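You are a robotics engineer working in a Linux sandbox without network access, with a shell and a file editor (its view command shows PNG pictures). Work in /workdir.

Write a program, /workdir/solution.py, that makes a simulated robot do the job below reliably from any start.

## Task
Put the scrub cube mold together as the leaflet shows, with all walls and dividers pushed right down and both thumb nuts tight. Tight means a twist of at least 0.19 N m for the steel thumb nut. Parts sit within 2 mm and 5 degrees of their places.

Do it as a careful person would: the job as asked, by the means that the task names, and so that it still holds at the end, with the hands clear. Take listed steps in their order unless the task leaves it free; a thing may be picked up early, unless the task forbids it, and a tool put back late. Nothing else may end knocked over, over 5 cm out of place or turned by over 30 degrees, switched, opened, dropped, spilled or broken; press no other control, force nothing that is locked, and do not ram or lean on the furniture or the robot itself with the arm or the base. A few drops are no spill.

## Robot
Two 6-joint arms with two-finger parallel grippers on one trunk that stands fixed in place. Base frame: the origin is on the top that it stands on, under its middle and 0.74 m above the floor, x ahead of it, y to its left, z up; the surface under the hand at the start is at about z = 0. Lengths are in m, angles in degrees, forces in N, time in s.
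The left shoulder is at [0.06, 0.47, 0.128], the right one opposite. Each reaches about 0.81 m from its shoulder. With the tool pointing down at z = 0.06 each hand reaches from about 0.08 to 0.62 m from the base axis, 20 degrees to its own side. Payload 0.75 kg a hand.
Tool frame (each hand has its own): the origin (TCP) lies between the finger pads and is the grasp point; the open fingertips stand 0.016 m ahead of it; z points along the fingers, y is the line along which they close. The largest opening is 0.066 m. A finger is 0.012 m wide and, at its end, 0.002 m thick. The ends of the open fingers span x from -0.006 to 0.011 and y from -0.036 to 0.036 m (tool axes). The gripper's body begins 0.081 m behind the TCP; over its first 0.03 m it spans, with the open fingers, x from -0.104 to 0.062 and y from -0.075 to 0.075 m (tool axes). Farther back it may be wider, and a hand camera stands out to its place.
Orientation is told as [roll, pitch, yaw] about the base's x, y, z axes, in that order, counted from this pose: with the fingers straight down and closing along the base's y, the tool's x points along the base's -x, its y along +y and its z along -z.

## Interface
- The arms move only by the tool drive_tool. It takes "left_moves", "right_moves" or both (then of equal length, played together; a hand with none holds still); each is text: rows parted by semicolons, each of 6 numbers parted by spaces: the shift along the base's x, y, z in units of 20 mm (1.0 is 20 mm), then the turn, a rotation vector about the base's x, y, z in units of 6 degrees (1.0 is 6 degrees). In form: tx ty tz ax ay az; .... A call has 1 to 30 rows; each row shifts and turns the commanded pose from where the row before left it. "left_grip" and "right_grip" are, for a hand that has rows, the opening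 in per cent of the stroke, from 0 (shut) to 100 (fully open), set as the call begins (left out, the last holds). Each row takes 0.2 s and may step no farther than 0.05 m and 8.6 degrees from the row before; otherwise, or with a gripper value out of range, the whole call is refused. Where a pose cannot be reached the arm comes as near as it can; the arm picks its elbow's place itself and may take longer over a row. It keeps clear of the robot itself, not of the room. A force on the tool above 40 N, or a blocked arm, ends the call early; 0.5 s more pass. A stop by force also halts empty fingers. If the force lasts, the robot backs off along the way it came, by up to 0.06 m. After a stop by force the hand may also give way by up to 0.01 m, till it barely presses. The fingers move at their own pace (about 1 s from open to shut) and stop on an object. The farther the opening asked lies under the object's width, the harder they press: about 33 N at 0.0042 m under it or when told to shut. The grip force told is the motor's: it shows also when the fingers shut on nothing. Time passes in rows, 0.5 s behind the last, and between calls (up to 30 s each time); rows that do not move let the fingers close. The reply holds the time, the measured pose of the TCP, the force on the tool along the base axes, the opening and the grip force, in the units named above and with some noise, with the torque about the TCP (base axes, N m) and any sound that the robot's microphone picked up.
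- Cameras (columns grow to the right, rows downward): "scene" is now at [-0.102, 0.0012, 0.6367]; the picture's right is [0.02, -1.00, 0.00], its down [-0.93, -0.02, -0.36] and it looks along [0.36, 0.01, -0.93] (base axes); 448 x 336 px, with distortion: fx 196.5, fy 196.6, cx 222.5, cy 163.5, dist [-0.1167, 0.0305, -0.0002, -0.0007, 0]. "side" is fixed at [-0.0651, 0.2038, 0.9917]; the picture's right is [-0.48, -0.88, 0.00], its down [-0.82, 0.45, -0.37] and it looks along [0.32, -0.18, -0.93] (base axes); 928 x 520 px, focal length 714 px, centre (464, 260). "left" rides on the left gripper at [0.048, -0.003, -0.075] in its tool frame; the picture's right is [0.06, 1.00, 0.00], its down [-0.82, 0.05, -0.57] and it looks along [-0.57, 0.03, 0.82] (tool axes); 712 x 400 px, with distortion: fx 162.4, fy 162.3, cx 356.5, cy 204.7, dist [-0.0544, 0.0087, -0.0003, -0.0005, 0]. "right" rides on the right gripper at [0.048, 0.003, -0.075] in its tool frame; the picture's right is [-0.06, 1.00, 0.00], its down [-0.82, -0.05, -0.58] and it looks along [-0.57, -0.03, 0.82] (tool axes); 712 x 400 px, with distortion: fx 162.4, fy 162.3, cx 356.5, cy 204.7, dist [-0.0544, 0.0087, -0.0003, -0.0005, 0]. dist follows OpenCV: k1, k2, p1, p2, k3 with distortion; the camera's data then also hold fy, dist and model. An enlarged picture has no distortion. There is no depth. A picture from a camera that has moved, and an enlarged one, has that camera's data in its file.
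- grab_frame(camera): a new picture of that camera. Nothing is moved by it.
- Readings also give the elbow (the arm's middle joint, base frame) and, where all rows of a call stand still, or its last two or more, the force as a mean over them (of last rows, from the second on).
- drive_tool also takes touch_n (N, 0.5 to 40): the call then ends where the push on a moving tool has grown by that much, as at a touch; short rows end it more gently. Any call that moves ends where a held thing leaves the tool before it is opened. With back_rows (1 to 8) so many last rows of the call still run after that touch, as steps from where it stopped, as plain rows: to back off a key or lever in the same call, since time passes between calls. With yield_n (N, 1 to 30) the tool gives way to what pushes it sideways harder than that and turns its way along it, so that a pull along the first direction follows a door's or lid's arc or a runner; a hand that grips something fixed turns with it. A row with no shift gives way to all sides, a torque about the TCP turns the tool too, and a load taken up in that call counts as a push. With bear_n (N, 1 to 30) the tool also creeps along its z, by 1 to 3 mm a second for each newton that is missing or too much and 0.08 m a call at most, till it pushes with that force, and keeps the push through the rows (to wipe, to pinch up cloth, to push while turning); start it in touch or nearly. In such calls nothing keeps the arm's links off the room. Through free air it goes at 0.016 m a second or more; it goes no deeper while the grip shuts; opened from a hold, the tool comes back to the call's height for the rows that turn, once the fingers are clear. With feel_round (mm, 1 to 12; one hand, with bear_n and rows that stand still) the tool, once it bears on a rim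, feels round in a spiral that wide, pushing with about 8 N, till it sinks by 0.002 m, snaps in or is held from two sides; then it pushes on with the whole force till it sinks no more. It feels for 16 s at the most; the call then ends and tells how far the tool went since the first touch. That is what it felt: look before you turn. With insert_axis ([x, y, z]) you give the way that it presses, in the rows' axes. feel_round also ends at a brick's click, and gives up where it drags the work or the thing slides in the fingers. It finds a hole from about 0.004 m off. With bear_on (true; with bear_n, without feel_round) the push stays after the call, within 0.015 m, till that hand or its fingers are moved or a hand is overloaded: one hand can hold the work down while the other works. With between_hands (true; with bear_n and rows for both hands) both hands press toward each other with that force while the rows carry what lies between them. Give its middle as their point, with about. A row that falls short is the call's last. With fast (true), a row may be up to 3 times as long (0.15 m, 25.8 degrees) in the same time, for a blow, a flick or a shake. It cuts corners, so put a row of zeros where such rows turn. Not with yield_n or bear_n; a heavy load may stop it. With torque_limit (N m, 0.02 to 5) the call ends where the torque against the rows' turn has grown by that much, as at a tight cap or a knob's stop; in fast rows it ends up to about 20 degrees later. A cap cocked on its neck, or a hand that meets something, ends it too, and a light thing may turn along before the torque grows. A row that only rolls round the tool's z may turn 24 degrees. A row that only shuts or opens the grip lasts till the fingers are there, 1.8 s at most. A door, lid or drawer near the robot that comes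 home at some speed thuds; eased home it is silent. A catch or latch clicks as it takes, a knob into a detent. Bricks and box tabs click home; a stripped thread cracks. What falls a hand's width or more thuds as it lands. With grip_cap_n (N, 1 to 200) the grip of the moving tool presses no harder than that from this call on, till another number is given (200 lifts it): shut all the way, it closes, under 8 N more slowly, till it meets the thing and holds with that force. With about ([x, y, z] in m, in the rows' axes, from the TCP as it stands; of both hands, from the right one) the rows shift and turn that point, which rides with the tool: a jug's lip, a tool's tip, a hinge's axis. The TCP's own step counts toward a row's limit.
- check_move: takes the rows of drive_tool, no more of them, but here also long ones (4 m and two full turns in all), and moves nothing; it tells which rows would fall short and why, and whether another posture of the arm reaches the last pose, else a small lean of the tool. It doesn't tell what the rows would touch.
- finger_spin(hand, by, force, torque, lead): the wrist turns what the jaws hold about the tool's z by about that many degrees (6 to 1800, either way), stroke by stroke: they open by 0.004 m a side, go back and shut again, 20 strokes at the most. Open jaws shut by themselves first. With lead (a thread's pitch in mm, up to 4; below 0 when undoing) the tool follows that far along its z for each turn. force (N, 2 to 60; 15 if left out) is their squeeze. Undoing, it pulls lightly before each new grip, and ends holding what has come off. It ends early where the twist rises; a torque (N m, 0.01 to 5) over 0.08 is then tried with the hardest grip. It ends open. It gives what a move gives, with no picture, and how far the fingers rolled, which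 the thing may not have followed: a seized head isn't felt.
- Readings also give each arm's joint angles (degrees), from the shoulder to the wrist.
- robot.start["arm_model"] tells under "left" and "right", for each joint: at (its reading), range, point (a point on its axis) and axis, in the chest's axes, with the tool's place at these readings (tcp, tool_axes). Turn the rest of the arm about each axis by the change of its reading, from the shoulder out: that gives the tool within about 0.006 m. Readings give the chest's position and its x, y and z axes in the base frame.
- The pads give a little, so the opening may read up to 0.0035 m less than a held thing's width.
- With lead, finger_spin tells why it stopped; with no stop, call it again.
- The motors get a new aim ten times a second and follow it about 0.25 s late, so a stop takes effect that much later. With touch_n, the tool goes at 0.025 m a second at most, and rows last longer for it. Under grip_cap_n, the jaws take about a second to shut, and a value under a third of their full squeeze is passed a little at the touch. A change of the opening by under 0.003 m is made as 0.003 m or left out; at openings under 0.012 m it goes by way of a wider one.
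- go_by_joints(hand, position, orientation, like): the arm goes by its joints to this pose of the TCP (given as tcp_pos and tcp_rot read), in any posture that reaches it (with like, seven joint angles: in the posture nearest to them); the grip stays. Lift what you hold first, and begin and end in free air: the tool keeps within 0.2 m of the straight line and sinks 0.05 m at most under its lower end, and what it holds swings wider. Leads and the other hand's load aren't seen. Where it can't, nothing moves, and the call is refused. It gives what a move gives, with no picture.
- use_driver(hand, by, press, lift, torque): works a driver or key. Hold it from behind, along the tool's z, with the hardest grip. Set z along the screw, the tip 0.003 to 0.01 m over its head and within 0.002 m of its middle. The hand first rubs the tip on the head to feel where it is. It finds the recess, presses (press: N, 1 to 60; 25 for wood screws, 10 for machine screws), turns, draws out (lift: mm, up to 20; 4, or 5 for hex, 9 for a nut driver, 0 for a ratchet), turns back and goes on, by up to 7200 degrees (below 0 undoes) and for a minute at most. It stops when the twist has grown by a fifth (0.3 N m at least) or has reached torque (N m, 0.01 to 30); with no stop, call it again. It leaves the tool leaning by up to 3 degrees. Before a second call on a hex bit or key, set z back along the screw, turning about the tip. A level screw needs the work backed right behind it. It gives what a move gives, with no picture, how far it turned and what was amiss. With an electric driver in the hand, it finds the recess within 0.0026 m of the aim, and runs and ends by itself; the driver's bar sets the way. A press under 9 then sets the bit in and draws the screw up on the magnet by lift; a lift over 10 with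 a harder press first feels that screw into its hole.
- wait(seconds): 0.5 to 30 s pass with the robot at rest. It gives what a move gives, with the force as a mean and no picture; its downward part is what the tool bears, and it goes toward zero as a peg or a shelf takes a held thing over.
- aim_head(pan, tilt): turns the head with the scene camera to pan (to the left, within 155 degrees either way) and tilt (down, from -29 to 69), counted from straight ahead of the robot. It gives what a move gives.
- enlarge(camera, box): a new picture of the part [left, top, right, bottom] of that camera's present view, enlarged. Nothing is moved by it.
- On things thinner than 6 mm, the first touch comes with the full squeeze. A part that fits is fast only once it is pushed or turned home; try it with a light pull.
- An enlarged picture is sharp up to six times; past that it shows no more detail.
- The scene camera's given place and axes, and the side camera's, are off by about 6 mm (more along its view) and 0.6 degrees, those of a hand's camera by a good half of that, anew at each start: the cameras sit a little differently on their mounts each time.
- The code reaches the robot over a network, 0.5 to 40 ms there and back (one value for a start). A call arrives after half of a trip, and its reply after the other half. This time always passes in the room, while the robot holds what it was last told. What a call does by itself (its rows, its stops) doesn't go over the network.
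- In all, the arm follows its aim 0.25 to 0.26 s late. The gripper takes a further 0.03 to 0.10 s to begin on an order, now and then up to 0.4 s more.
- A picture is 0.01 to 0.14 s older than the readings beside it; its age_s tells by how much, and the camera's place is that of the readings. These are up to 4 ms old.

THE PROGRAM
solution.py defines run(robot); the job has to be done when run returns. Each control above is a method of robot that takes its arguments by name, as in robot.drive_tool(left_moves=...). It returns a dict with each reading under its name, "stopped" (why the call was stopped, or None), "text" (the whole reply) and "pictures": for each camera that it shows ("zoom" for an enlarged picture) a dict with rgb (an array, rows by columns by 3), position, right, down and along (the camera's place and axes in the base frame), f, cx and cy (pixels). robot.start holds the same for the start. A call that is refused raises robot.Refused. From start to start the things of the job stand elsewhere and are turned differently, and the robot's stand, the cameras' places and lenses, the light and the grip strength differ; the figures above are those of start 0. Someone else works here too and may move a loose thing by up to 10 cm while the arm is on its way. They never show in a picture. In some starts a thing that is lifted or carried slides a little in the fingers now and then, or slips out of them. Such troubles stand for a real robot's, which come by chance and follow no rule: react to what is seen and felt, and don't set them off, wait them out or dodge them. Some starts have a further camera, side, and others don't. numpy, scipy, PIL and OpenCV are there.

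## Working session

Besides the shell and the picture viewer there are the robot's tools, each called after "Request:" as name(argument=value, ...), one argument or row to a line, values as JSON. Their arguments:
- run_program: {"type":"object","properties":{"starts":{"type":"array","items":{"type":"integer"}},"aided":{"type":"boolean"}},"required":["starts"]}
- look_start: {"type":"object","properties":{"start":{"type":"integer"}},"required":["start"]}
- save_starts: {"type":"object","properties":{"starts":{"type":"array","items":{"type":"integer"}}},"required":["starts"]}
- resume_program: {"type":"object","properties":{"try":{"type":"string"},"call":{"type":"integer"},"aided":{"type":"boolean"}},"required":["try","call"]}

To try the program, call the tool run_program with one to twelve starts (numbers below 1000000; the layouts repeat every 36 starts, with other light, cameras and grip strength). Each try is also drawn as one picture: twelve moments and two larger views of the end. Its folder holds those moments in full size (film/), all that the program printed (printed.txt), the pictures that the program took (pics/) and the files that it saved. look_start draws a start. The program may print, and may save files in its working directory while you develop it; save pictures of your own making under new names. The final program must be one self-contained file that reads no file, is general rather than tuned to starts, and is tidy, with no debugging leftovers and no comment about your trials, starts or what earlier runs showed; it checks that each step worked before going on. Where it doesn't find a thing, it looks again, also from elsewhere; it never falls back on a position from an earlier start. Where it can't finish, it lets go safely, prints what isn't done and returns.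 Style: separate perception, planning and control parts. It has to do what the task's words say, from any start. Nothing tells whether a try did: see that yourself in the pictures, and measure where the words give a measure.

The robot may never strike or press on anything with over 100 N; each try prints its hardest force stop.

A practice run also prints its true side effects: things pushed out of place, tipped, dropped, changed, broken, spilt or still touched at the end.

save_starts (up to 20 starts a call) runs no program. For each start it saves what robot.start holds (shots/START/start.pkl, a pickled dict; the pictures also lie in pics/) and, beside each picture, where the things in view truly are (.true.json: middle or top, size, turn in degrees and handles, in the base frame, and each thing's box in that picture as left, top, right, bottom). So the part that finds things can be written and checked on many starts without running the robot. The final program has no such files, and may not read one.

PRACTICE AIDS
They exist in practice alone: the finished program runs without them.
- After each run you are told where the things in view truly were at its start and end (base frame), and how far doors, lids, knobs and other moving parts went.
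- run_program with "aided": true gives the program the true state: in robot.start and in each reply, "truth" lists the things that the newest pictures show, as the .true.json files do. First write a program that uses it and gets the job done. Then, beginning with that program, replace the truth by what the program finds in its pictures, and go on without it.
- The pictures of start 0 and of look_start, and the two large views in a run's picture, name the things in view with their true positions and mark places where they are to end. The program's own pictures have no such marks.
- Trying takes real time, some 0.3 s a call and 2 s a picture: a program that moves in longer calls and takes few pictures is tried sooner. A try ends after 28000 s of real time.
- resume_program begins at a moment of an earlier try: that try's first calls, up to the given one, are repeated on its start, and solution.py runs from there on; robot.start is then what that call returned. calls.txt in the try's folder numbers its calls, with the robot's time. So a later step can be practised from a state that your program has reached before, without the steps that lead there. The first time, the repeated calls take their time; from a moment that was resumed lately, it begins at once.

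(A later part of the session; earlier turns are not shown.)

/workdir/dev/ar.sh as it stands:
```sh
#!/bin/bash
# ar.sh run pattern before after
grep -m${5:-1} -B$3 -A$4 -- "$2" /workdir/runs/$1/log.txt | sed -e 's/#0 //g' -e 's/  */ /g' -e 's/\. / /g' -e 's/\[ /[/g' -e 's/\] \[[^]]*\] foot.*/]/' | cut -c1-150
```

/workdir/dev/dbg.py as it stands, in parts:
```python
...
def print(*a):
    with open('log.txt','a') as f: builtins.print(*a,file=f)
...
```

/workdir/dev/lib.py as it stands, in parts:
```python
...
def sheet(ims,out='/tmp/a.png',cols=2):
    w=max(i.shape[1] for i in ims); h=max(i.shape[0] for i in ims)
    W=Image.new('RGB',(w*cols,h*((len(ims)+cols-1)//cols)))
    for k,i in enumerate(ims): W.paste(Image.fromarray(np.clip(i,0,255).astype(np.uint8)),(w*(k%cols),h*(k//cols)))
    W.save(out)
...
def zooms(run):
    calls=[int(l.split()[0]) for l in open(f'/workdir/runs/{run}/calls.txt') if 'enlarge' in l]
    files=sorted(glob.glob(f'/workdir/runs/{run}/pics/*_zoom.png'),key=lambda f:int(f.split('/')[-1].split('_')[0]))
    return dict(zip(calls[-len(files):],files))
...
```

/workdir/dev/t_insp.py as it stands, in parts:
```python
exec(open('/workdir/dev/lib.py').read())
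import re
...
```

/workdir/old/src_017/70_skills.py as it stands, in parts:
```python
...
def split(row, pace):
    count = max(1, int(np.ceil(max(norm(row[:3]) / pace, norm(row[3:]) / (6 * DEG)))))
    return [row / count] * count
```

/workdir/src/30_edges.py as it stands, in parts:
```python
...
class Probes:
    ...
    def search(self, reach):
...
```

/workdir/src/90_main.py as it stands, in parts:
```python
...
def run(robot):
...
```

Request:
run_program(
  starts=[36,37,39,40,44,45,48,49],
  aided=true,
)

```text
start 36: the program ran to its end; ended at 655 s after 739 calls; force stops 0; side effects: none; picture: runs/033_start36/film.png
truly, at the start (base frame, m): long mold wall middle [0.382, 0.307, 0.029], turned -90.0 degrees; short mold wall middle [0.257, 0.307, 0.027], turned -90.0 degrees; long divider middle [0.341, -0.15, 0.031], turned -90.0 degrees; long mold wall middle [0.32, 0.307, 0.029], turned -90.0 degrees; short mold wall middle [0.153, 0.318, 0.027], turned 92.0 degrees; long divider middle [0.386, -0.15, 0.031], turned -90.0 degrees; short divider middle [0.208, -0.15, 0.031], turned -90.0 degrees; short divider middle [0.253, -0.15, 0.031], turned -90.0 degrees; short divider middle [0.296, -0.15, 0.031], turned -90.0 degrees; steel thumb nut middle [0.388, 0.021, 0.017], turned -74.0 degrees; steel thumb nut middle [0.384, 0.11, 0.017], turned 0.0 degrees; mold base middle [0.257, 0.075, 0.043], turned -90.0 degrees; mold parts board middle [0.287, 0.075, 0.011], turned -90.0 degrees; mold leaflet middle [0.52, 0.075, 0.133], turned -90.0 degrees
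truly, at the end (base frame, m): long mold wall middle [0.194, 0.074, 0.045], turned 90.0 degrees; short mold wall middle [0.257, 0.149, 0.047], turned 0.0 degrees; long divider middle [0.342, -0.15, 0.031], turned -90.0 degrees; long mold wall middle [0.32, 0.075, 0.045], turned -90.0 degrees; short mold wall middle [0.257, 0.0, 0.047], turned 0.0 degrees; long divider middle [0.387, -0.15, 0.031], turned -90.0 degrees; short divider middle [0.208, -0.15, 0.031], turned -90.0 degrees; short divider middle [0.253, -0.15, 0.031], turned -90.0 degrees; short divider middle [0.296, -0.15, 0.031], turned -90.0 degrees; steel thumb nut middle [0.388, 0.021, 0.017], turned -74.0 degrees; steel thumb nut middle [0.387, 0.109, 0.017], turned 2.0 degrees; mold base middle [0.257, 0.075, 0.043], turned -90.0 degrees; mold parts board middle [0.287, 0.075, 0.011], turned -90.0 degrees; mold leaflet middle [0.52, 0.075, 0.133], turned -90.0 degrees

start 37: the program ran to its end; ended at 470 s after 606 calls; force stops 0; side effects: none; picture: runs/033_start37/film.png
truly, at the start (base frame, m): long mold wall middle [0.432, 0.307, 0.029], turned -90.0 degrees; short mold wall middle [0.307, 0.307, 0.027], turned -90.0 degrees; long divider middle [0.391, -0.15, 0.031], turned -90.0 degrees; long mold wall middle [0.37, 0.307, 0.029], turned -90.0 degrees; short mold wall middle [0.21, 0.347, 0.027], turned -35.0 degrees; long divider middle [0.436, -0.15, 0.031], turned -90.0 degrees; short divider middle [0.258, -0.15, 0.031], turned -90.0 degrees; short divider middle [0.303, -0.15, 0.031], turned -90.0 degrees; short divider middle [0.346, -0.15, 0.031], turned -90.0 degrees; steel thumb nut middle [0.434, 0.04, 0.017], turned 0.0 degrees; steel thumb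 nut middle [0.445, 0.143, 0.017], turned 83.0 degrees; mold base middle [0.307, 0.075, 0.043], turned -90.0 degrees; mold parts board middle [0.337, 0.075, 0.011], turned -90.0 degrees; mold leaflet middle [0.578, 0.076, 0.133], turned -92.0 degrees
truly, at the end (base frame, m): long mold wall middle [0.371, 0.074, 0.045], turned -91.0 degrees; short mold wall middle [0.307, -0.001, 0.047], turned 180.0 degrees; long divider middle [0.391, -0.15, 0.031], turned -90.0 degrees; long mold wall middle [0.244, 0.074, 0.045], turned 89.0 degrees; short mold wall middle [0.309, 0.148, 0.047], turned 0.0 degrees; long divider middle [0.436, -0.15, 0.031], turned -90.0 degrees; short divider middle [0.258, -0.15, 0.031], turned -90.0 degrees; short divider middle [0.303, -0.15, 0.031], turned -90.0 degrees; short divider middle [0.346, -0.15, 0.031], turned -90.0 degrees; steel thumb nut middle [0.434, 0.04, 0.017], turned 0.0 degrees; steel thumb nut middle [0.445, 0.143, 0.017], turned 83.0 degrees; mold base middle [0.308, 0.074, 0.043], turned -90.0 degrees; mold parts board middle [0.337, 0.075, 0.011], turned -90.0 degrees; mold leaflet middle [0.578, 0.076, 0.133], turned -92.0 degrees

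start 39: the program ran to its end; ended at 563 s after 535 calls; force stops 0; side effects: none; picture: runs/033_start39/film.png
truly, at the start (base frame, m): long mold wall middle [0.382, 0.307, 0.029], turned -90.0 degrees; short mold wall middle [0.257, 0.307, 0.027], turned -90.0 degrees; long divider middle [0.341, -0.15, 0.031], turned -90.0 degrees; long mold wall middle [0.32, 0.307, 0.029], turned -90.0 degrees; short mold wall middle [0.175, 0.355, 0.027], turned 165.0 degrees; long divider middle [0.386, -0.15, 0.031], turned -90.0 degrees; short divider middle [0.208, -0.15, 0.031], turned -90.0 degrees; short divider middle [0.253, -0.15, 0.031], turned -90.0 degrees; short divider middle [0.296, -0.15, 0.031], turned -90.0 degrees; steel thumb nut middle [0.371, 0.084, 0.017], turned -108.0 degrees; steel thumb nut middle [0.388, 0.134, 0.017], turned -121.0 degrees; mold leaflet middle [0.526, 0.092, 0.133], turned -91.0 degrees; mold base middle [0.257, 0.075, 0.043], turned -90.0 degrees; mold parts board middle [0.287, 0.075, 0.011], turned -90.0 degrees
truly, at the end (base frame, m): long mold wall middle [0.32, 0.074, 0.071], turned -90.0 degrees; short mold wall middle [0.253, 0.307, 0.027], turned -87.0 degrees; long divider middle [0.341, -0.15, 0.031], turned -90.0 degrees; long mold wall middle [0.287, 0.232, 0.032], turned -85.0 degrees; short mold wall middle [0.175, 0.355, 0.027], turned 165.0 degrees; long divider middle [0.386, -0.15, 0.031], turned -90.0 degrees; short divider middle [0.208, -0.15, 0.031], turned -90.0 degrees; short divider middle [0.253, -0.15, 0.031], turned -90.0 degrees; short divider middle [0.296, -0.15, 0.031], turned -90.0 degrees; steel thumb nut middle [0.371, 0.084, 0.017], turned -108.0 degrees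; steel thumb nut middle [0.388, 0.134, 0.017], turned -121.0 degrees

start 40: the program ran to its end; ended at 570 s after 680 calls; force stops 1, the hardest at 43 N; side effects: none; picture: runs/033_start40/film.png
truly, at the start (base frame, m): long mold wall middle [0.382, 0.307, 0.029], turned -90.0 degrees; short mold wall middle [0.257, 0.307, 0.027], turned -90.0 degrees; long divider middle [0.341, -0.15, 0.031], turned -90.0 degrees; long mold wall middle [0.32, 0.307, 0.029], turned -90.0 degrees; short mold wall middle [0.165, 0.299, 0.027], turned 101.0 degrees; long divider middle [0.386, -0.15, 0.031], turned -90.0 degrees; short divider middle [0.208, -0.15, 0.031], turned -90.0 degrees; short divider middle [0.253, -0.15, 0.031], turned -90.0 degrees; short divider middle [0.296, -0.15, 0.031], turned -90.0 degrees; steel thumb nut middle [0.384, 0.04, 0.017], turned 0.0 degrees; steel thumb nut middle [0.384, 0.11, 0.017], turned 0.0 degrees; mold leaflet middle [0.52, 0.075, 0.133], turned -90.0 degrees; mold base middle [0.257, 0.075, 0.043], turned -90.0 degrees; mold parts board middle [0.287, 0.075, 0.011], turned -90.0 degrees
truly, at the end (base frame, m): long mold wall middle [0.321, 0.075, 0.045], turned -90.0 degrees; short mold wall middle [0.258, 0.001, 0.047], turned 180.0 degrees; long divider middle [0.342, -0.15, 0.031], turned -90.0 degrees; long mold wall middle [0.194, 0.076, 0.045], turned 90.0 degrees; short mold wall middle [0.258, 0.15, 0.047], turned 0.0 degrees; long divider middle [0.387, -0.15, 0.031], turned -90.0 degrees; short divider middle [0.208, -0.15, 0.031], turned -90.0 degrees; short divider middle [0.253, -0.15, 0.031], turned -90.0 degrees; short divider middle [0.296, -0.15, 0.031], turned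 -90.0 degrees; steel thumb nut middle [0.384, 0.04, 0.017], turned 0.0 degrees; steel thumb nut middle [0.384, 0.11, 0.017], turned 0.0 degrees; mold base middle [0.257, 0.075, 0.043], turned -90.0 degrees; mold parts board middle [0.287, 0.075, 0.011], turned -90.0 degrees; mold leaflet middle [0.52, 0.075, 0.133], turned -90.0 degrees

start 44: the program ran to its end; ended at 480 s after 630 calls; force stops 0; side effects: none; picture: runs/033_start44/film.png
truly, at the start (base frame, m): long mold wall middle [0.382, 0.307, 0.029], turned -90.0 degrees; short mold wall middle [0.257, 0.307, 0.027], turned -90.0 degrees; long divider middle [0.341, -0.15, 0.031], turned -90.0 degrees; long mold wall middle [0.32, 0.307, 0.029], turned -90.0 degrees; short mold wall middle [0.176, 0.348, 0.027], turned 45.0 degrees; long divider middle [0.386, -0.15, 0.031], turned -90.0 degrees; short divider middle [0.208, -0.15, 0.031], turned -90.0 degrees; short divider middle [0.253, -0.15, 0.031], turned -90.0 degrees; short divider middle [0.296, -0.15, 0.031], turned -90.0 degrees; steel thumb nut middle [0.384, 0.04, 0.017], turned 0.0 degrees; steel thumb nut middle [0.386, 0.154, 0.017], turned -140.0 degrees; mold leaflet middle [0.527, 0.078, 0.133], turned -90.0 degrees; mold base middle [0.257, 0.075, 0.043], turned -90.0 degrees; mold parts board middle [0.287, 0.075, 0.011], turned -90.0 degrees
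truly, at the end (base frame, m): long mold wall middle [0.194, 0.074, 0.045], turned 90.0 degrees; short mold wall middle [0.258, 0.0, 0.047], turned -180.0 degrees; long divider middle [0.342, -0.15, 0.031], turned -90.0 degrees; long mold wall middle [0.321, 0.075, 0.045], turned -90.0 degrees; short mold wall middle [0.25, 0.205, 0.015], turned -2.0 degrees; long divider middle [0.387, -0.15, 0.031], turned -90.0 degrees; short divider middle [0.208, -0.15, 0.031], turned -90.0 degrees; short divider middle [0.253, -0.15, 0.031], turned -90.0 degrees; short divider middle [0.296, -0.15, 0.031], turned -90.0 degrees; steel thumb nut middle [0.384, 0.04, 0.017], turned 0.0 degrees; steel thumb nut middle [0.386, 0.154, 0.017], turned -140.0 degrees

start 45: the program ran to its end; ended at 383 s after 381 calls; force stops 0; side effects: none; picture: runs/033_start45/film.png
truly, at the start (base frame, m): long mold wall middle [0.382, 0.307, 0.029], turned -90.0 degrees; short mold wall middle [0.257, 0.307, 0.027], turned -90.0 degrees; long divider middle [0.341, -0.15, 0.031], turned -90.0 degrees; long mold wall middle [0.32, 0.307, 0.029], turned -90.0 degrees; short mold wall middle [0.169, 0.344, 0.027], turned -126.0 degrees; long divider middle [0.386, -0.15, 0.031], turned -90.0 degrees; short divider middle [0.208, -0.15, 0.031], turned -90.0 degrees; short divider middle [0.253, -0.15, 0.031], turned -90.0 degrees; short divider middle [0.296, -0.15, 0.031], turned -90.0 degrees; steel thumb nut middle [0.384, 0.04, 0.017], turned 0.0 degrees; steel thumb nut middle [0.384, 0.11, 0.017], turned 0.0 degrees; mold leaflet middle [0.526, 0.063, 0.133], turned -92.0 degrees; mold base middle [0.257, 0.075, 0.043], turned -90.0 degrees; mold parts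 board middle [0.287, 0.075, 0.011], turned -90.0 degrees
truly, at the end (base frame, m): long mold wall middle [0.402, 0.236, 0.021], turned -110.0 degrees; short mold wall middle [0.257, 0.307, 0.027], turned -90.0 degrees; long divider middle [0.341, -0.15, 0.031], turned -90.0 degrees; long mold wall middle [0.303, 0.055, 0.049], turned -36.0 degrees; short mold wall middle [0.169, 0.344, 0.027], turned -126.0 degrees; long divider middle [0.386, -0.15, 0.031], turned -90.0 degrees; short divider middle [0.208, -0.15, 0.031], turned -90.0 degrees; short divider middle [0.253, -0.15, 0.031], turned -90.0 degrees; short divider middle [0.296, -0.15, 0.031], turned -90.0 degrees; steel thumb nut middle [0.384, 0.04, 0.017], turned 0.0 degrees; steel thumb nut middle [0.384, 0.11, 0.017], turned 0.0 degrees

start 48: the program ran to its end; ended at 505 s after 607 calls; force stops 0; side effects: none; picture: runs/033_start48/film.png
truly, at the start (base frame, m): long mold wall middle [0.382, 0.307, 0.029], turned -90.0 degrees; short mold wall middle [0.257, 0.307, 0.027], turned -90.0 degrees; long divider middle [0.341, -0.15, 0.031], turned -90.0 degrees; long mold wall middle [0.32, 0.307, 0.029], turned -90.0 degrees; short mold wall middle [0.191, 0.352, 0.027], turned 123.0 degrees; long divider middle [0.386, -0.15, 0.031], turned -90.0 degrees; short divider middle [0.208, -0.15, 0.031], turned -90.0 degrees; short divider middle [0.253, -0.15, 0.031], turned -90.0 degrees; short divider middle [0.296, -0.15, 0.031], turned -90.0 degrees; steel thumb nut middle [0.381, 0.032, 0.017], turned -87.0 degrees; steel thumb nut middle [0.384, 0.085, 0.017], turned -13.0 degrees; mold base middle [0.257, 0.075, 0.043], turned -90.0 degrees; mold parts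 board middle [0.287, 0.075, 0.011], turned -90.0 degrees; mold leaflet middle [0.52, 0.075, 0.133], turned -90.0 degrees
truly, at the end (base frame, m): long mold wall middle [0.32, 0.076, 0.045], turned -90.0 degrees; short mold wall middle [0.257, 0.001, 0.047], turned -180.0 degrees; long divider middle [0.341, -0.15, 0.031], turned -90.0 degrees; long mold wall middle [0.194, 0.075, 0.045], turned 90.0 degrees; short mold wall middle [0.257, 0.15, 0.047], turned -180.0 degrees; long divider middle [0.386, -0.15, 0.031], turned -90.0 degrees; short divider middle [0.208, -0.15, 0.031], turned -90.0 degrees; short divider middle [0.253, -0.15, 0.031], turned -90.0 degrees; short divider middle [0.296, -0.15, 0.031], turned -90.0 degrees; steel thumb nut middle [0.381, 0.032, 0.017], turned -87.0 degrees; steel thumb nut middle [0.384, 0.085, 0.017], turned -13.0 degrees; mold base middle [0.257, 0.076, 0.043], turned -90.0 degrees; mold parts board middle [0.287, 0.075, 0.011], turned -90.0 degrees; mold leaflet middle [0.52, 0.075, 0.133], turned -90.0 degrees

start 49: the program ran to its end; ended at 416 s after 549 calls; force stops 0; side effects: none; picture: runs/033_start49/film.png
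truly, at the start (base frame, m): long mold wall middle [0.382, 0.307, 0.029], turned -90.0 degrees; short mold wall middle [0.257, 0.307, 0.027], turned -90.0 degrees; long divider middle [0.341, -0.15, 0.031], turned -90.0 degrees; long mold wall middle [0.32, 0.307, 0.029], turned -90.0 degrees; short mold wall middle [0.168, 0.349, 0.027], turned -126.0 degrees; long divider middle [0.386, -0.15, 0.031], turned -90.0 degrees; short divider middle [0.208, -0.15, 0.031], turned -90.0 degrees; short divider middle [0.253, -0.15, 0.031], turned -90.0 degrees; short divider middle [0.296, -0.15, 0.031], turned -90.0 degrees; steel thumb nut middle [0.384, 0.04, 0.017], turned 0.0 degrees; steel thumb nut middle [0.378, 0.121, 0.017], turned -80.0 degrees; mold base middle [0.257, 0.075, 0.043], turned -90.0 degrees; mold parts board middle [0.287, 0.075, 0.011], turned -90.0 degrees; mold leaflet middle [0.523, 0.079, 0.133], turned -91.0 degrees
truly, at the end (base frame, m): long mold wall middle [0.194, 0.074, 0.045], turned 90.0 degrees; short mold wall middle [0.257, 0.149, 0.047], turned 0.0 degrees; long divider middle [0.341, -0.15, 0.031], turned -90.0 degrees; long mold wall middle [0.32, 0.074, 0.045], turned -90.0 degrees; short mold wall middle [0.257, 0.0, 0.047], turned 180.0 degrees; long divider middle [0.386, -0.15, 0.031], turned -90.0 degrees; short divider middle [0.208, -0.15, 0.031], turned -90.0 degrees; short divider middle [0.253, -0.15, 0.031], turned -90.0 degrees; short divider middle [0.296, -0.15, 0.031], turned -90.0 degrees; steel thumb nut middle [0.384, 0.04, 0.017], turned 0.0 degrees; steel thumb nut middle [0.378, 0.121, 0.017], turned -79.0 degrees; mold base middle [0.257, 0.075, 0.043], turned -90.0 degrees; mold parts board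 middle [0.287, 0.075, 0.011], turned -90.0 degrees; mold leaflet middle [0.523, 0.079, 0.133], turned -91.0 degrees
```

```bash
cd /workdir; cat > dev/dsum.py <<'EOF'
import sys,glob,re
for f in sorted(glob.glob('/workdir/runs/%s*/log.txt'%sys.argv[1])):
    print(f.split('/')[3],end=''); ck=0
    for l in open(f):
        w=l.split()
        if not w: continue
        if l.startswith('== check'): ck=w[2]
        if w[0]=='DROP': print('\n  D',w[1][0]+w[2][0],w[3][2:],end='')
        elif w[0]=='FOUND' and ck:
            m=re.search(r'\[(.*?)\] yaw (\S+) roll (\S+) pitch (\S+)(?: T \[(.*?)\])?',l); e=max(abs(float(v)) for v in m.group(5).split()) if m.group(5) else -1
            if abs(float(m.group(3)))+abs(float(m.group(4)))>3 or e>8 or float(w[2])<.85: print(' F%s(r%s p%s z%s e%.0f)'%(w[2],m.group(3),m.group(4),m.group(1).split()[-1][:-1],e),end='')
        elif w[0]=='MOVE': print(' M'+('*' if 'OFFER' in l else '')+'%.0f'%float(w[-3]),end='')
        elif w[0]=='way' and w[1]=='True': print(' flip',end='')
        elif w[0]=='SEATED': print(' OK',end='')
        elif w[0]=='STOP' and 'torque grew' not in l: print(' <STOP %s %s>'%(w[1],l.split(':',1)[-1].strip()[:25]),end='')
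        elif w[0] in('Looking','Trying','NOT','CRASH','DONE') and 'dropped' not in l: print(' @%s'%ck,l.split(':')[-1].strip()[-38:],end='')
    print()
EOF
python3 dev/dsum.py 033
```

```text
033_start36 M0
  D lw 0.00 M0
  D lw 0.67 F0.91(r111 p-1 z30 e4) M*5 flip @177 the long wall is the other way round. F0.89(r113 p-2 z30 e4) F0.87(r-4 p-0 z30 e3) M0
  D lw 0.86 F0.91(r112 p-2 z31 e4) F0.96(r-90 p-0 z41 e4) M*2 OK M*3 flip @350 the long wall is the other way round. F0.89(r92 p17 z48 e4) M*7 OK M0
  D sw 1.00 F0.97(r-90 p-0 z71 e4) M*0
  D sw 0.56 M0
  D sw 0.23 M0 OK M0 OK @689 DONE t=654
033_start37 M0
  D lw 0.05 M0
  D lw 0.44 F0.95(r0 p-13 z50 e8) M0
  D lw 0.35 F0.92(r-9 p-9 z46 e8) M0 OK M0 OK M0
  D sw 0.29 M0
  D sw 0.94 F0.93(r-98 p-12 z28 e7) M*0
  D sw 0.24 F0.95(r79 p18 z55 e8) M*0 OK M0 OK @569 DONE t=470
033_start39 M0
  D lw 0.05 F0.74(r-104 p-1 z22 e6) M5
  D lw 0.37 F0.76(r-90 p0 z21 e5) F0.94(r-0 p6 z40 e5) M0
  D lw 0.00 F0.97(r-90 p8 z33 e6) F0.87(r-90 p-0 z21 e5) M*2 @261 the long wall does not go in. F0.98(r-1 p-3 z73 e6) F0.88(r-90 p7 z33 e5) M-500 @370 the long wall does not go in. F0.88(r-90 p7 z33 e5) M-500 @436 the long wall does not go in. F0.89(r-90 p7 z33 e6) M-498 @502 the long wall does not go in. @531 NOT DONE too many troubles
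033_start40 M0
  D lw 0.17 F0.91(r2 p0 z29 e10) F0.94(r-90 p-0 z21 e11) M0
  D lw 0.16 F0.96(r-90 p-0 z21 e11) F0.91(r-91 p-0 z21 e11) M*6
  D lw 0.21 F0.93(r-91 p-0 z22 e12) F0.98(r-0 p0 z49 e12) M0 OK M*3 OK M0
  D sw 0.59 F0.97(r90 p0 z15 e11) F0.89(r-0 p-0 z27 e11) M0
  D sw 0.00 F0.96(r90 p0 z15 e12) F0.87(r-90 p-0 z15 e11) M*0
  D sw 0.89 F0.96(r-90 p0 z35 e12) F0.97(r90 p0 z15 e12) M*0 OK M*0 <STOP 579 the force on the tool pas> @573 ommanded pose is now the measured one. F0.97(r88 p1 z16 e12) M*0 OK @641 DONE t=570
033_start44 M0
  D lw 0.74 F0.93(r-0 p-0 z29 e9) F0.96(r1 p0 z49 e9) M0
  D lw 0.82 F0.94(r-0 p-0 z29 e9) F0.97(r-90 p0 z41 e8) M*0
  D lw 0.19 F0.97(r-90 p-0 z41 e9) F0.94(r-0 p-0 z29 e9) M*0 OK M0 OK M0
  D sw 0.08 F0.98(r90 p-0 z16 e8) F0.75(r0 p0 z27 e9) M1
  D sw 0.00 F0.97(r90 p-0 z16 e8) F0.78(r0 p0 z28 e9) M2
  D sw 0.91 F0.95(r90 p-0 z16 e8) F0.97(r-90 p0 z15 e9) M*0 OK @572 o short wall is in sight and in reach. F0.97(r-90 p-0 z16 e9) @594 o short wall is in sight and in reach. F0.97(r-90 p-0 z16 e9) @612 o short wall is in sight and in reach. F0.97(r-90 p-0 z16 e9) @630 o short wall is in sight and in reach. @630 NOT DONE too many troubles
033_start45 M0
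  D lw 0.23 F0.95(r90 p-0 z21 e3) M0
  D lw 0.74 F0.95(r90 p-0 z21 e3) F0.97(r-90 p-0 z41 e2) M*2
  D lw 0.67 F0.94(r90 p-0 z21 e2) M1 @233 ingers did not close on the long wall. F0.95(r90 p-0 z21 e2) M1 @282 ingers did not close on the long wall. F0.95(r90 p-0 z21 e2) M2 @325 ingers did not close on the long wall. F0.94(r90 p-0 z21 e2) M4 @368 ingers did not close on the long wall. @376 NOT DONE too many troubles
033_start48 M0
  D lw 0.30 F0.93(r-0 p-0 z29 e19) F0.94(r9 p5 z38 e19) M0
  D lw 0.70 F0.94(r-102 p-9 z39 e18) F0.91(r-0 p-0 z29 e19) M*2
  D lw 0.68 F0.94(r-0 p-0 z29 e18) F0.93(r-0 p0 z49 e18) M0 OK M0 OK M0
  D sw 0.38 F0.92(r-0 p-1 z29 e16) F0.92(r-0 p0 z29 e16) M0
  D sw 0.91 F0.94(r-0 p-0 z29 e17) F0.97(r-0 p-0 z28 e16) M0
  D sw 0.75 F0.79(r-0 p-0 z28 e16) F0.97(r90 p12 z48 e17) M*0 OK M0 OK @567 DONE t=505
033_start49 M0
  D lw 0.65 F0.88(r-0 p-0 z29 e12) F0.95(r-1 p-0 z45 e11) M0
  D lw 1.00 F0.92(r1 p-0 z29 e13) F0.97(r-0 p1 z47 e11) M-500 OK M0
  D lw 0.00 F0.89(r-1 p-0 z30 e12) M0 <STOP 251 the held thing left the t> @239 ommanded pose is now the measured one. F0.97(r0 p-0 z45 e12) M-500 OK M0
  D sw 0.37 F0.98(r-0 p0 z28 e13) F0.73(r0 p0 z27 e13) M0
  D sw 0.08 F0.74(r0 p0 z27 e13) F0.97(r-0 p0 z28 e13) M3
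  D sw 0.38 F0.99(r0 p-0 z27 e12) F0.74(r0 p0 z27 e13) M0 OK M4 OK @510 DONE t=416
```

```bash
cd /workdir; dev/ar.sh 033_start39 "does not go in" 22 0 | grep -v '^ #'; echo; grep -A8 "checkpoint 572" runs/033_start44/log.txt | cut -c1-150|head -4;  grep FOUND runs/033_start44/log.txt | tail -1; dev/ar.sh 033_start45 "did not close" 9 0; dev/ar.sh 033_start40 "STOP 579" 7 0
```

```text
 lowe 0 [0.64 0.26 36.88 | 0.09 -0.14 -0.02] c274 F1,1,1.3 0.98 v1 1.00 T [-0.7 5.7 -0.3]
 lowe 0 [-0.20 0.71 27.44 | -0.25 1.31 -0.11] c276 F1,-1,6.3 #50 0.98 v1 #49 1.00 T [-0.2 6.5 0.4]
 lowe 0 [-0.28 1.02 26.85 | -0.16 1.58 -0.56] c278 F-9,-20,9.5 0.98 v1 1.00 T [-0.5 6.4 -0.1]
 lowe 1 [-0.19 0.82 27.22 | 0.06 1.14 -0.26] c281 F-8,-14,0.5 #51 0.98 v1 1.00 T [-0.3 6.4 0.4]
 lowe 2 [-0.40 0.70 27.42 | 0.07 1.13 -0.21] c284 F-8,-15,2.1 0.98 v1 1.00 T [-1 6.2 0.3]
 lowe 3 [-0.28 0.69 27.47 | 0.03 0.80 -0.27] c287 F-7,-13,2.4 #52 0.97 v1 1.00 T [-1.1 6.4 0.2]
 lowe 4 [-0.44 0.68 26.50 | -0.10 1.90 -0.35] c293 F-10,-16,3.0 #53 0.98 v1 1.00 T [-0.2 6.5 0.2]
 lowe 5 [-0.50 0.62 26.23 | 0.12 2.38 -0.33] c296 F-9,-18,3.9 #55 0.99 v1 #54 1.00 T [-1 6.6 0.4]
 lowe 0 [-0.58 0.61 25.78 | -0.06 2.67 -0.37] c298 F-10,-20,7.9 #56 0.98 v1 1.00 T [-1.1 6.5 -0.2]
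 lowe 1 [-0.58 0.55 28.31 | -0.10 2.97 -0.11] c304 F-10,-20,0.6 #57 0.98 v1 1.00 T [-1.2 6.6 0.3]
 lowe 2 [-0.64 0.61 31.16 | 0.14 1.45 -0.00] c310 F-7,-15,0.1 0.98 v1 1.00 T [-1.2 5.9 0.4]
 lowe 3 [-0.20 0.14 31.85 | 0.11 0.67 0.16] c314 F-8,-15,0.2 0.99 v1 1.00 T [-0.8 6 -0.3]
 lowe 4 [-0.54 0.67 31.27 | 0.18 1.08 -0.30] c318 F-5,-7,4.3 #58 1.00 v1 1.00 T [-1.3 6.8 0.3]
 lowe 5 [-0.60 0.70 31.42 | 0.18 0.48 -0.08] c324 F-11,-21,0.2 #60 0.99 v1 #59 1.00 T [-1.5 6.6 0.2]
 lowe 6 [-0.58 0.82 31.54 | 0.36 0.74 -0.13] c328 F-11,-20,-0.5 0.98 v1 1.00 T [-0.6 6.6 0.1]
Looking afresh: the long wall does not go in.

== checkpoint 572 short wall t=455
Looking afresh: no short wall is in sight and in reach.
== checkpoint 572 clear t=455
== checkpoint 576 afresh t=462
  FOUND #117 0.97 [244. 214.  16.] yaw 178 roll -90 pitch -0 T [ 6.5 -8.6 -1. ] [-1.  -0.9] foot 9
== checkpoint 199 clear t=188
== checkpoint 203 afresh t=195
SURVEY long wall 2 c208..233 rest 0.94 0.94 0.94 0.94 0.94
 FOUND #40 0.94 [405 234 21.] yaw -110 roll 90 pitch -0 T [-2.5 2.1 -0.2]
 FOUND #43 0.94 [302 49 49.] yaw -52 roll -0 pitch 0 T [-1.9 2.7 -0 ]
 TRUE [([0.402, 0.236, 0.021], -110.0, 90), ([0.3, 0.052, 0.049], -52.0, 0)]
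== checkpoint 233 long wall t=195
MOVE long wall left [322 73.] from [302 49 49.] yaw -52 roll -0 pitch 0 cost 0.8 lean -5
 way False 0.99 0.59 0.64 0.99
Looking afresh: the fingers did not close on the long wall.
 lowe 0 [0.12 -0.05 0.05 | -0.08 0.06 -0.00] c565 F-1,1,12.6 0.98 v3 0.96 T [-11.6 -2 -0.2]
 lowered t=480
 insp [-0.42 0.03 -0.08 | -0.14 0.12 -0.02] c571 F-4,10,-3.5 0.98 v3 0.95 T [-11.5 -2.1 -0.1]
 SEATED #119 0.96 v3 [-0.02 0.03 -0.07 | 0.03 0.03 0.04] [-0.04 -0.1 ] T [-11.9 -2 -0.1]
== checkpoint 573 short wall t=485
MOVE short wall right [269 3.] from [275 224 15.] yaw -21 roll 90 pitch 0 OFFER cost 0.2 lean 0
 way False 0.98 0.99
 STOP 579 drive_tool stopped in row 5 (left hand): the force on the tool passed its limit at 43 N (the readings are from after the stop); the commande
```

```bash
cd /workdir; cat > dev/sh.py <<'EOF'
# sh.py run:mNNN | run:cNNN ... -> /tmp/a.png
exec(open('/workdir/dev/lib.py').read())
ims=[]
for a in sys.argv[1:]:
    if ':' in a: run,a=a.split(':'); run=run.replace('_','_start')
    f=glob.glob('/workdir/runs/%s/m%03d_*'%(run,int(a[1:])))[0] if a[0]=='m' else (lambda z:z[max(c for c in z if c<=int(a[1:]))])(zooms(run))
    ims.append(np.array(Image.open(f).convert('RGB')))
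sheet(ims)
EOF
python3 dev/sh.py 033_39:m56 m59 033_45:m48 c240 033_40:c576 c578; ls runs/033_start45 | grep m0[45]; sed -n 234,250p runs/033_start45/calls.txt | tr '\n' ' '; sed -n 574,581p runs/033_start40/calls.txt| tr '\n' ' '; grep -B12 -m1 "checkpoint 261" runs/033_start39/log.txt | cut -c1-150
```

```text
m040_survey.jpg
m041_survey.jpg
m042_survey.jpg
m043_survey.jpg
m044_part.jpg
m045_part.jpg
m046_part.jpg
m047_part.jpg
m048_part.jpg
m049_part.jpg
m050_survey.jpg
m051_survey.jpg
m052_survey.jpg
m053_survey.jpg
m054_survey.jpg
m055_survey.jpg
m056_part.jpg
m057_part.jpg
m058_part.jpg
m059_survey.jpg
234 226.8 s go_by_joints 235 227.8 s drive_tool 236 227.8 s enlarge 237 229.2 s drive_tool 238 229.2 s enlarge 239 230.8 s drive_tool 240 230.8 s enlarge 241 231.6 s drive_tool 242 231.6 s enlarge 243 232.4 s drive_tool 244 232.4 s enlarge 245 233.2 s drive_tool 246 233.2 s enlarge 247 234.4 s drive_tool 248 235.4 s drive_tool 249 236.9 s drive_tool 250 237.7 s drive_tool 574 488.2 s go_by_joints 575 489.1 s drive_tool 576 489.1 s enlarge 577 490.5 s drive_tool 578 490.5 s enlarge 579 492.5 s drive_tool 580 493.2 s go_by_joints 581 494.1 s drive_tool   FOUND #38 0.97 [289. 214.  33.] yaw -87 roll -90 pitch 8 T [-2.1  5.7 -0.3] [-0.1  0.5] foot 9
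  FOUND #41 0.87 [355. 295.  21.] yaw -87 roll -90 pitch -0 T [-1.9  5.3  0.1] [ 0.3 -0.2] foot 9
  TRUE [([0.353, 0.3, 0.021], -87.0, 90), ([0.287, 0.22, 0.033], -87.0, 90)]
== checkpoint 228 long wall t=180
MOVE long wall right [321.  69.] from [355. 295.  21.] yaw -87 roll -90 pitch -0 OFFER cost 2.3 lean 20
  way False 0.96 0.47 0.47 0.97
== checkpoint 236 handover t=216
  way False 0.97 0.68 0.69 0.98
  #45 part  [-1.61  0.98 -0.84 |  0.64  0.10 -0.23] 0.97 116
  handed
    carr   [ 0.98  0.51 69.63 | -0.11 -0.64 -0.11] c260 F11,20,0.7 #0 0.99 v1 #0 1.00 T [-1.2  6.8 -0.1] [-0.  -0.1] foot 93
  hold [ 0.64  0.02 -0.62 | -0.10 -0.24 -0.04] w 0.0234 stretch 0.553 [ 61.  36.  59.  11.  66. 151.]
== checkpoint 261 lower t=247
```

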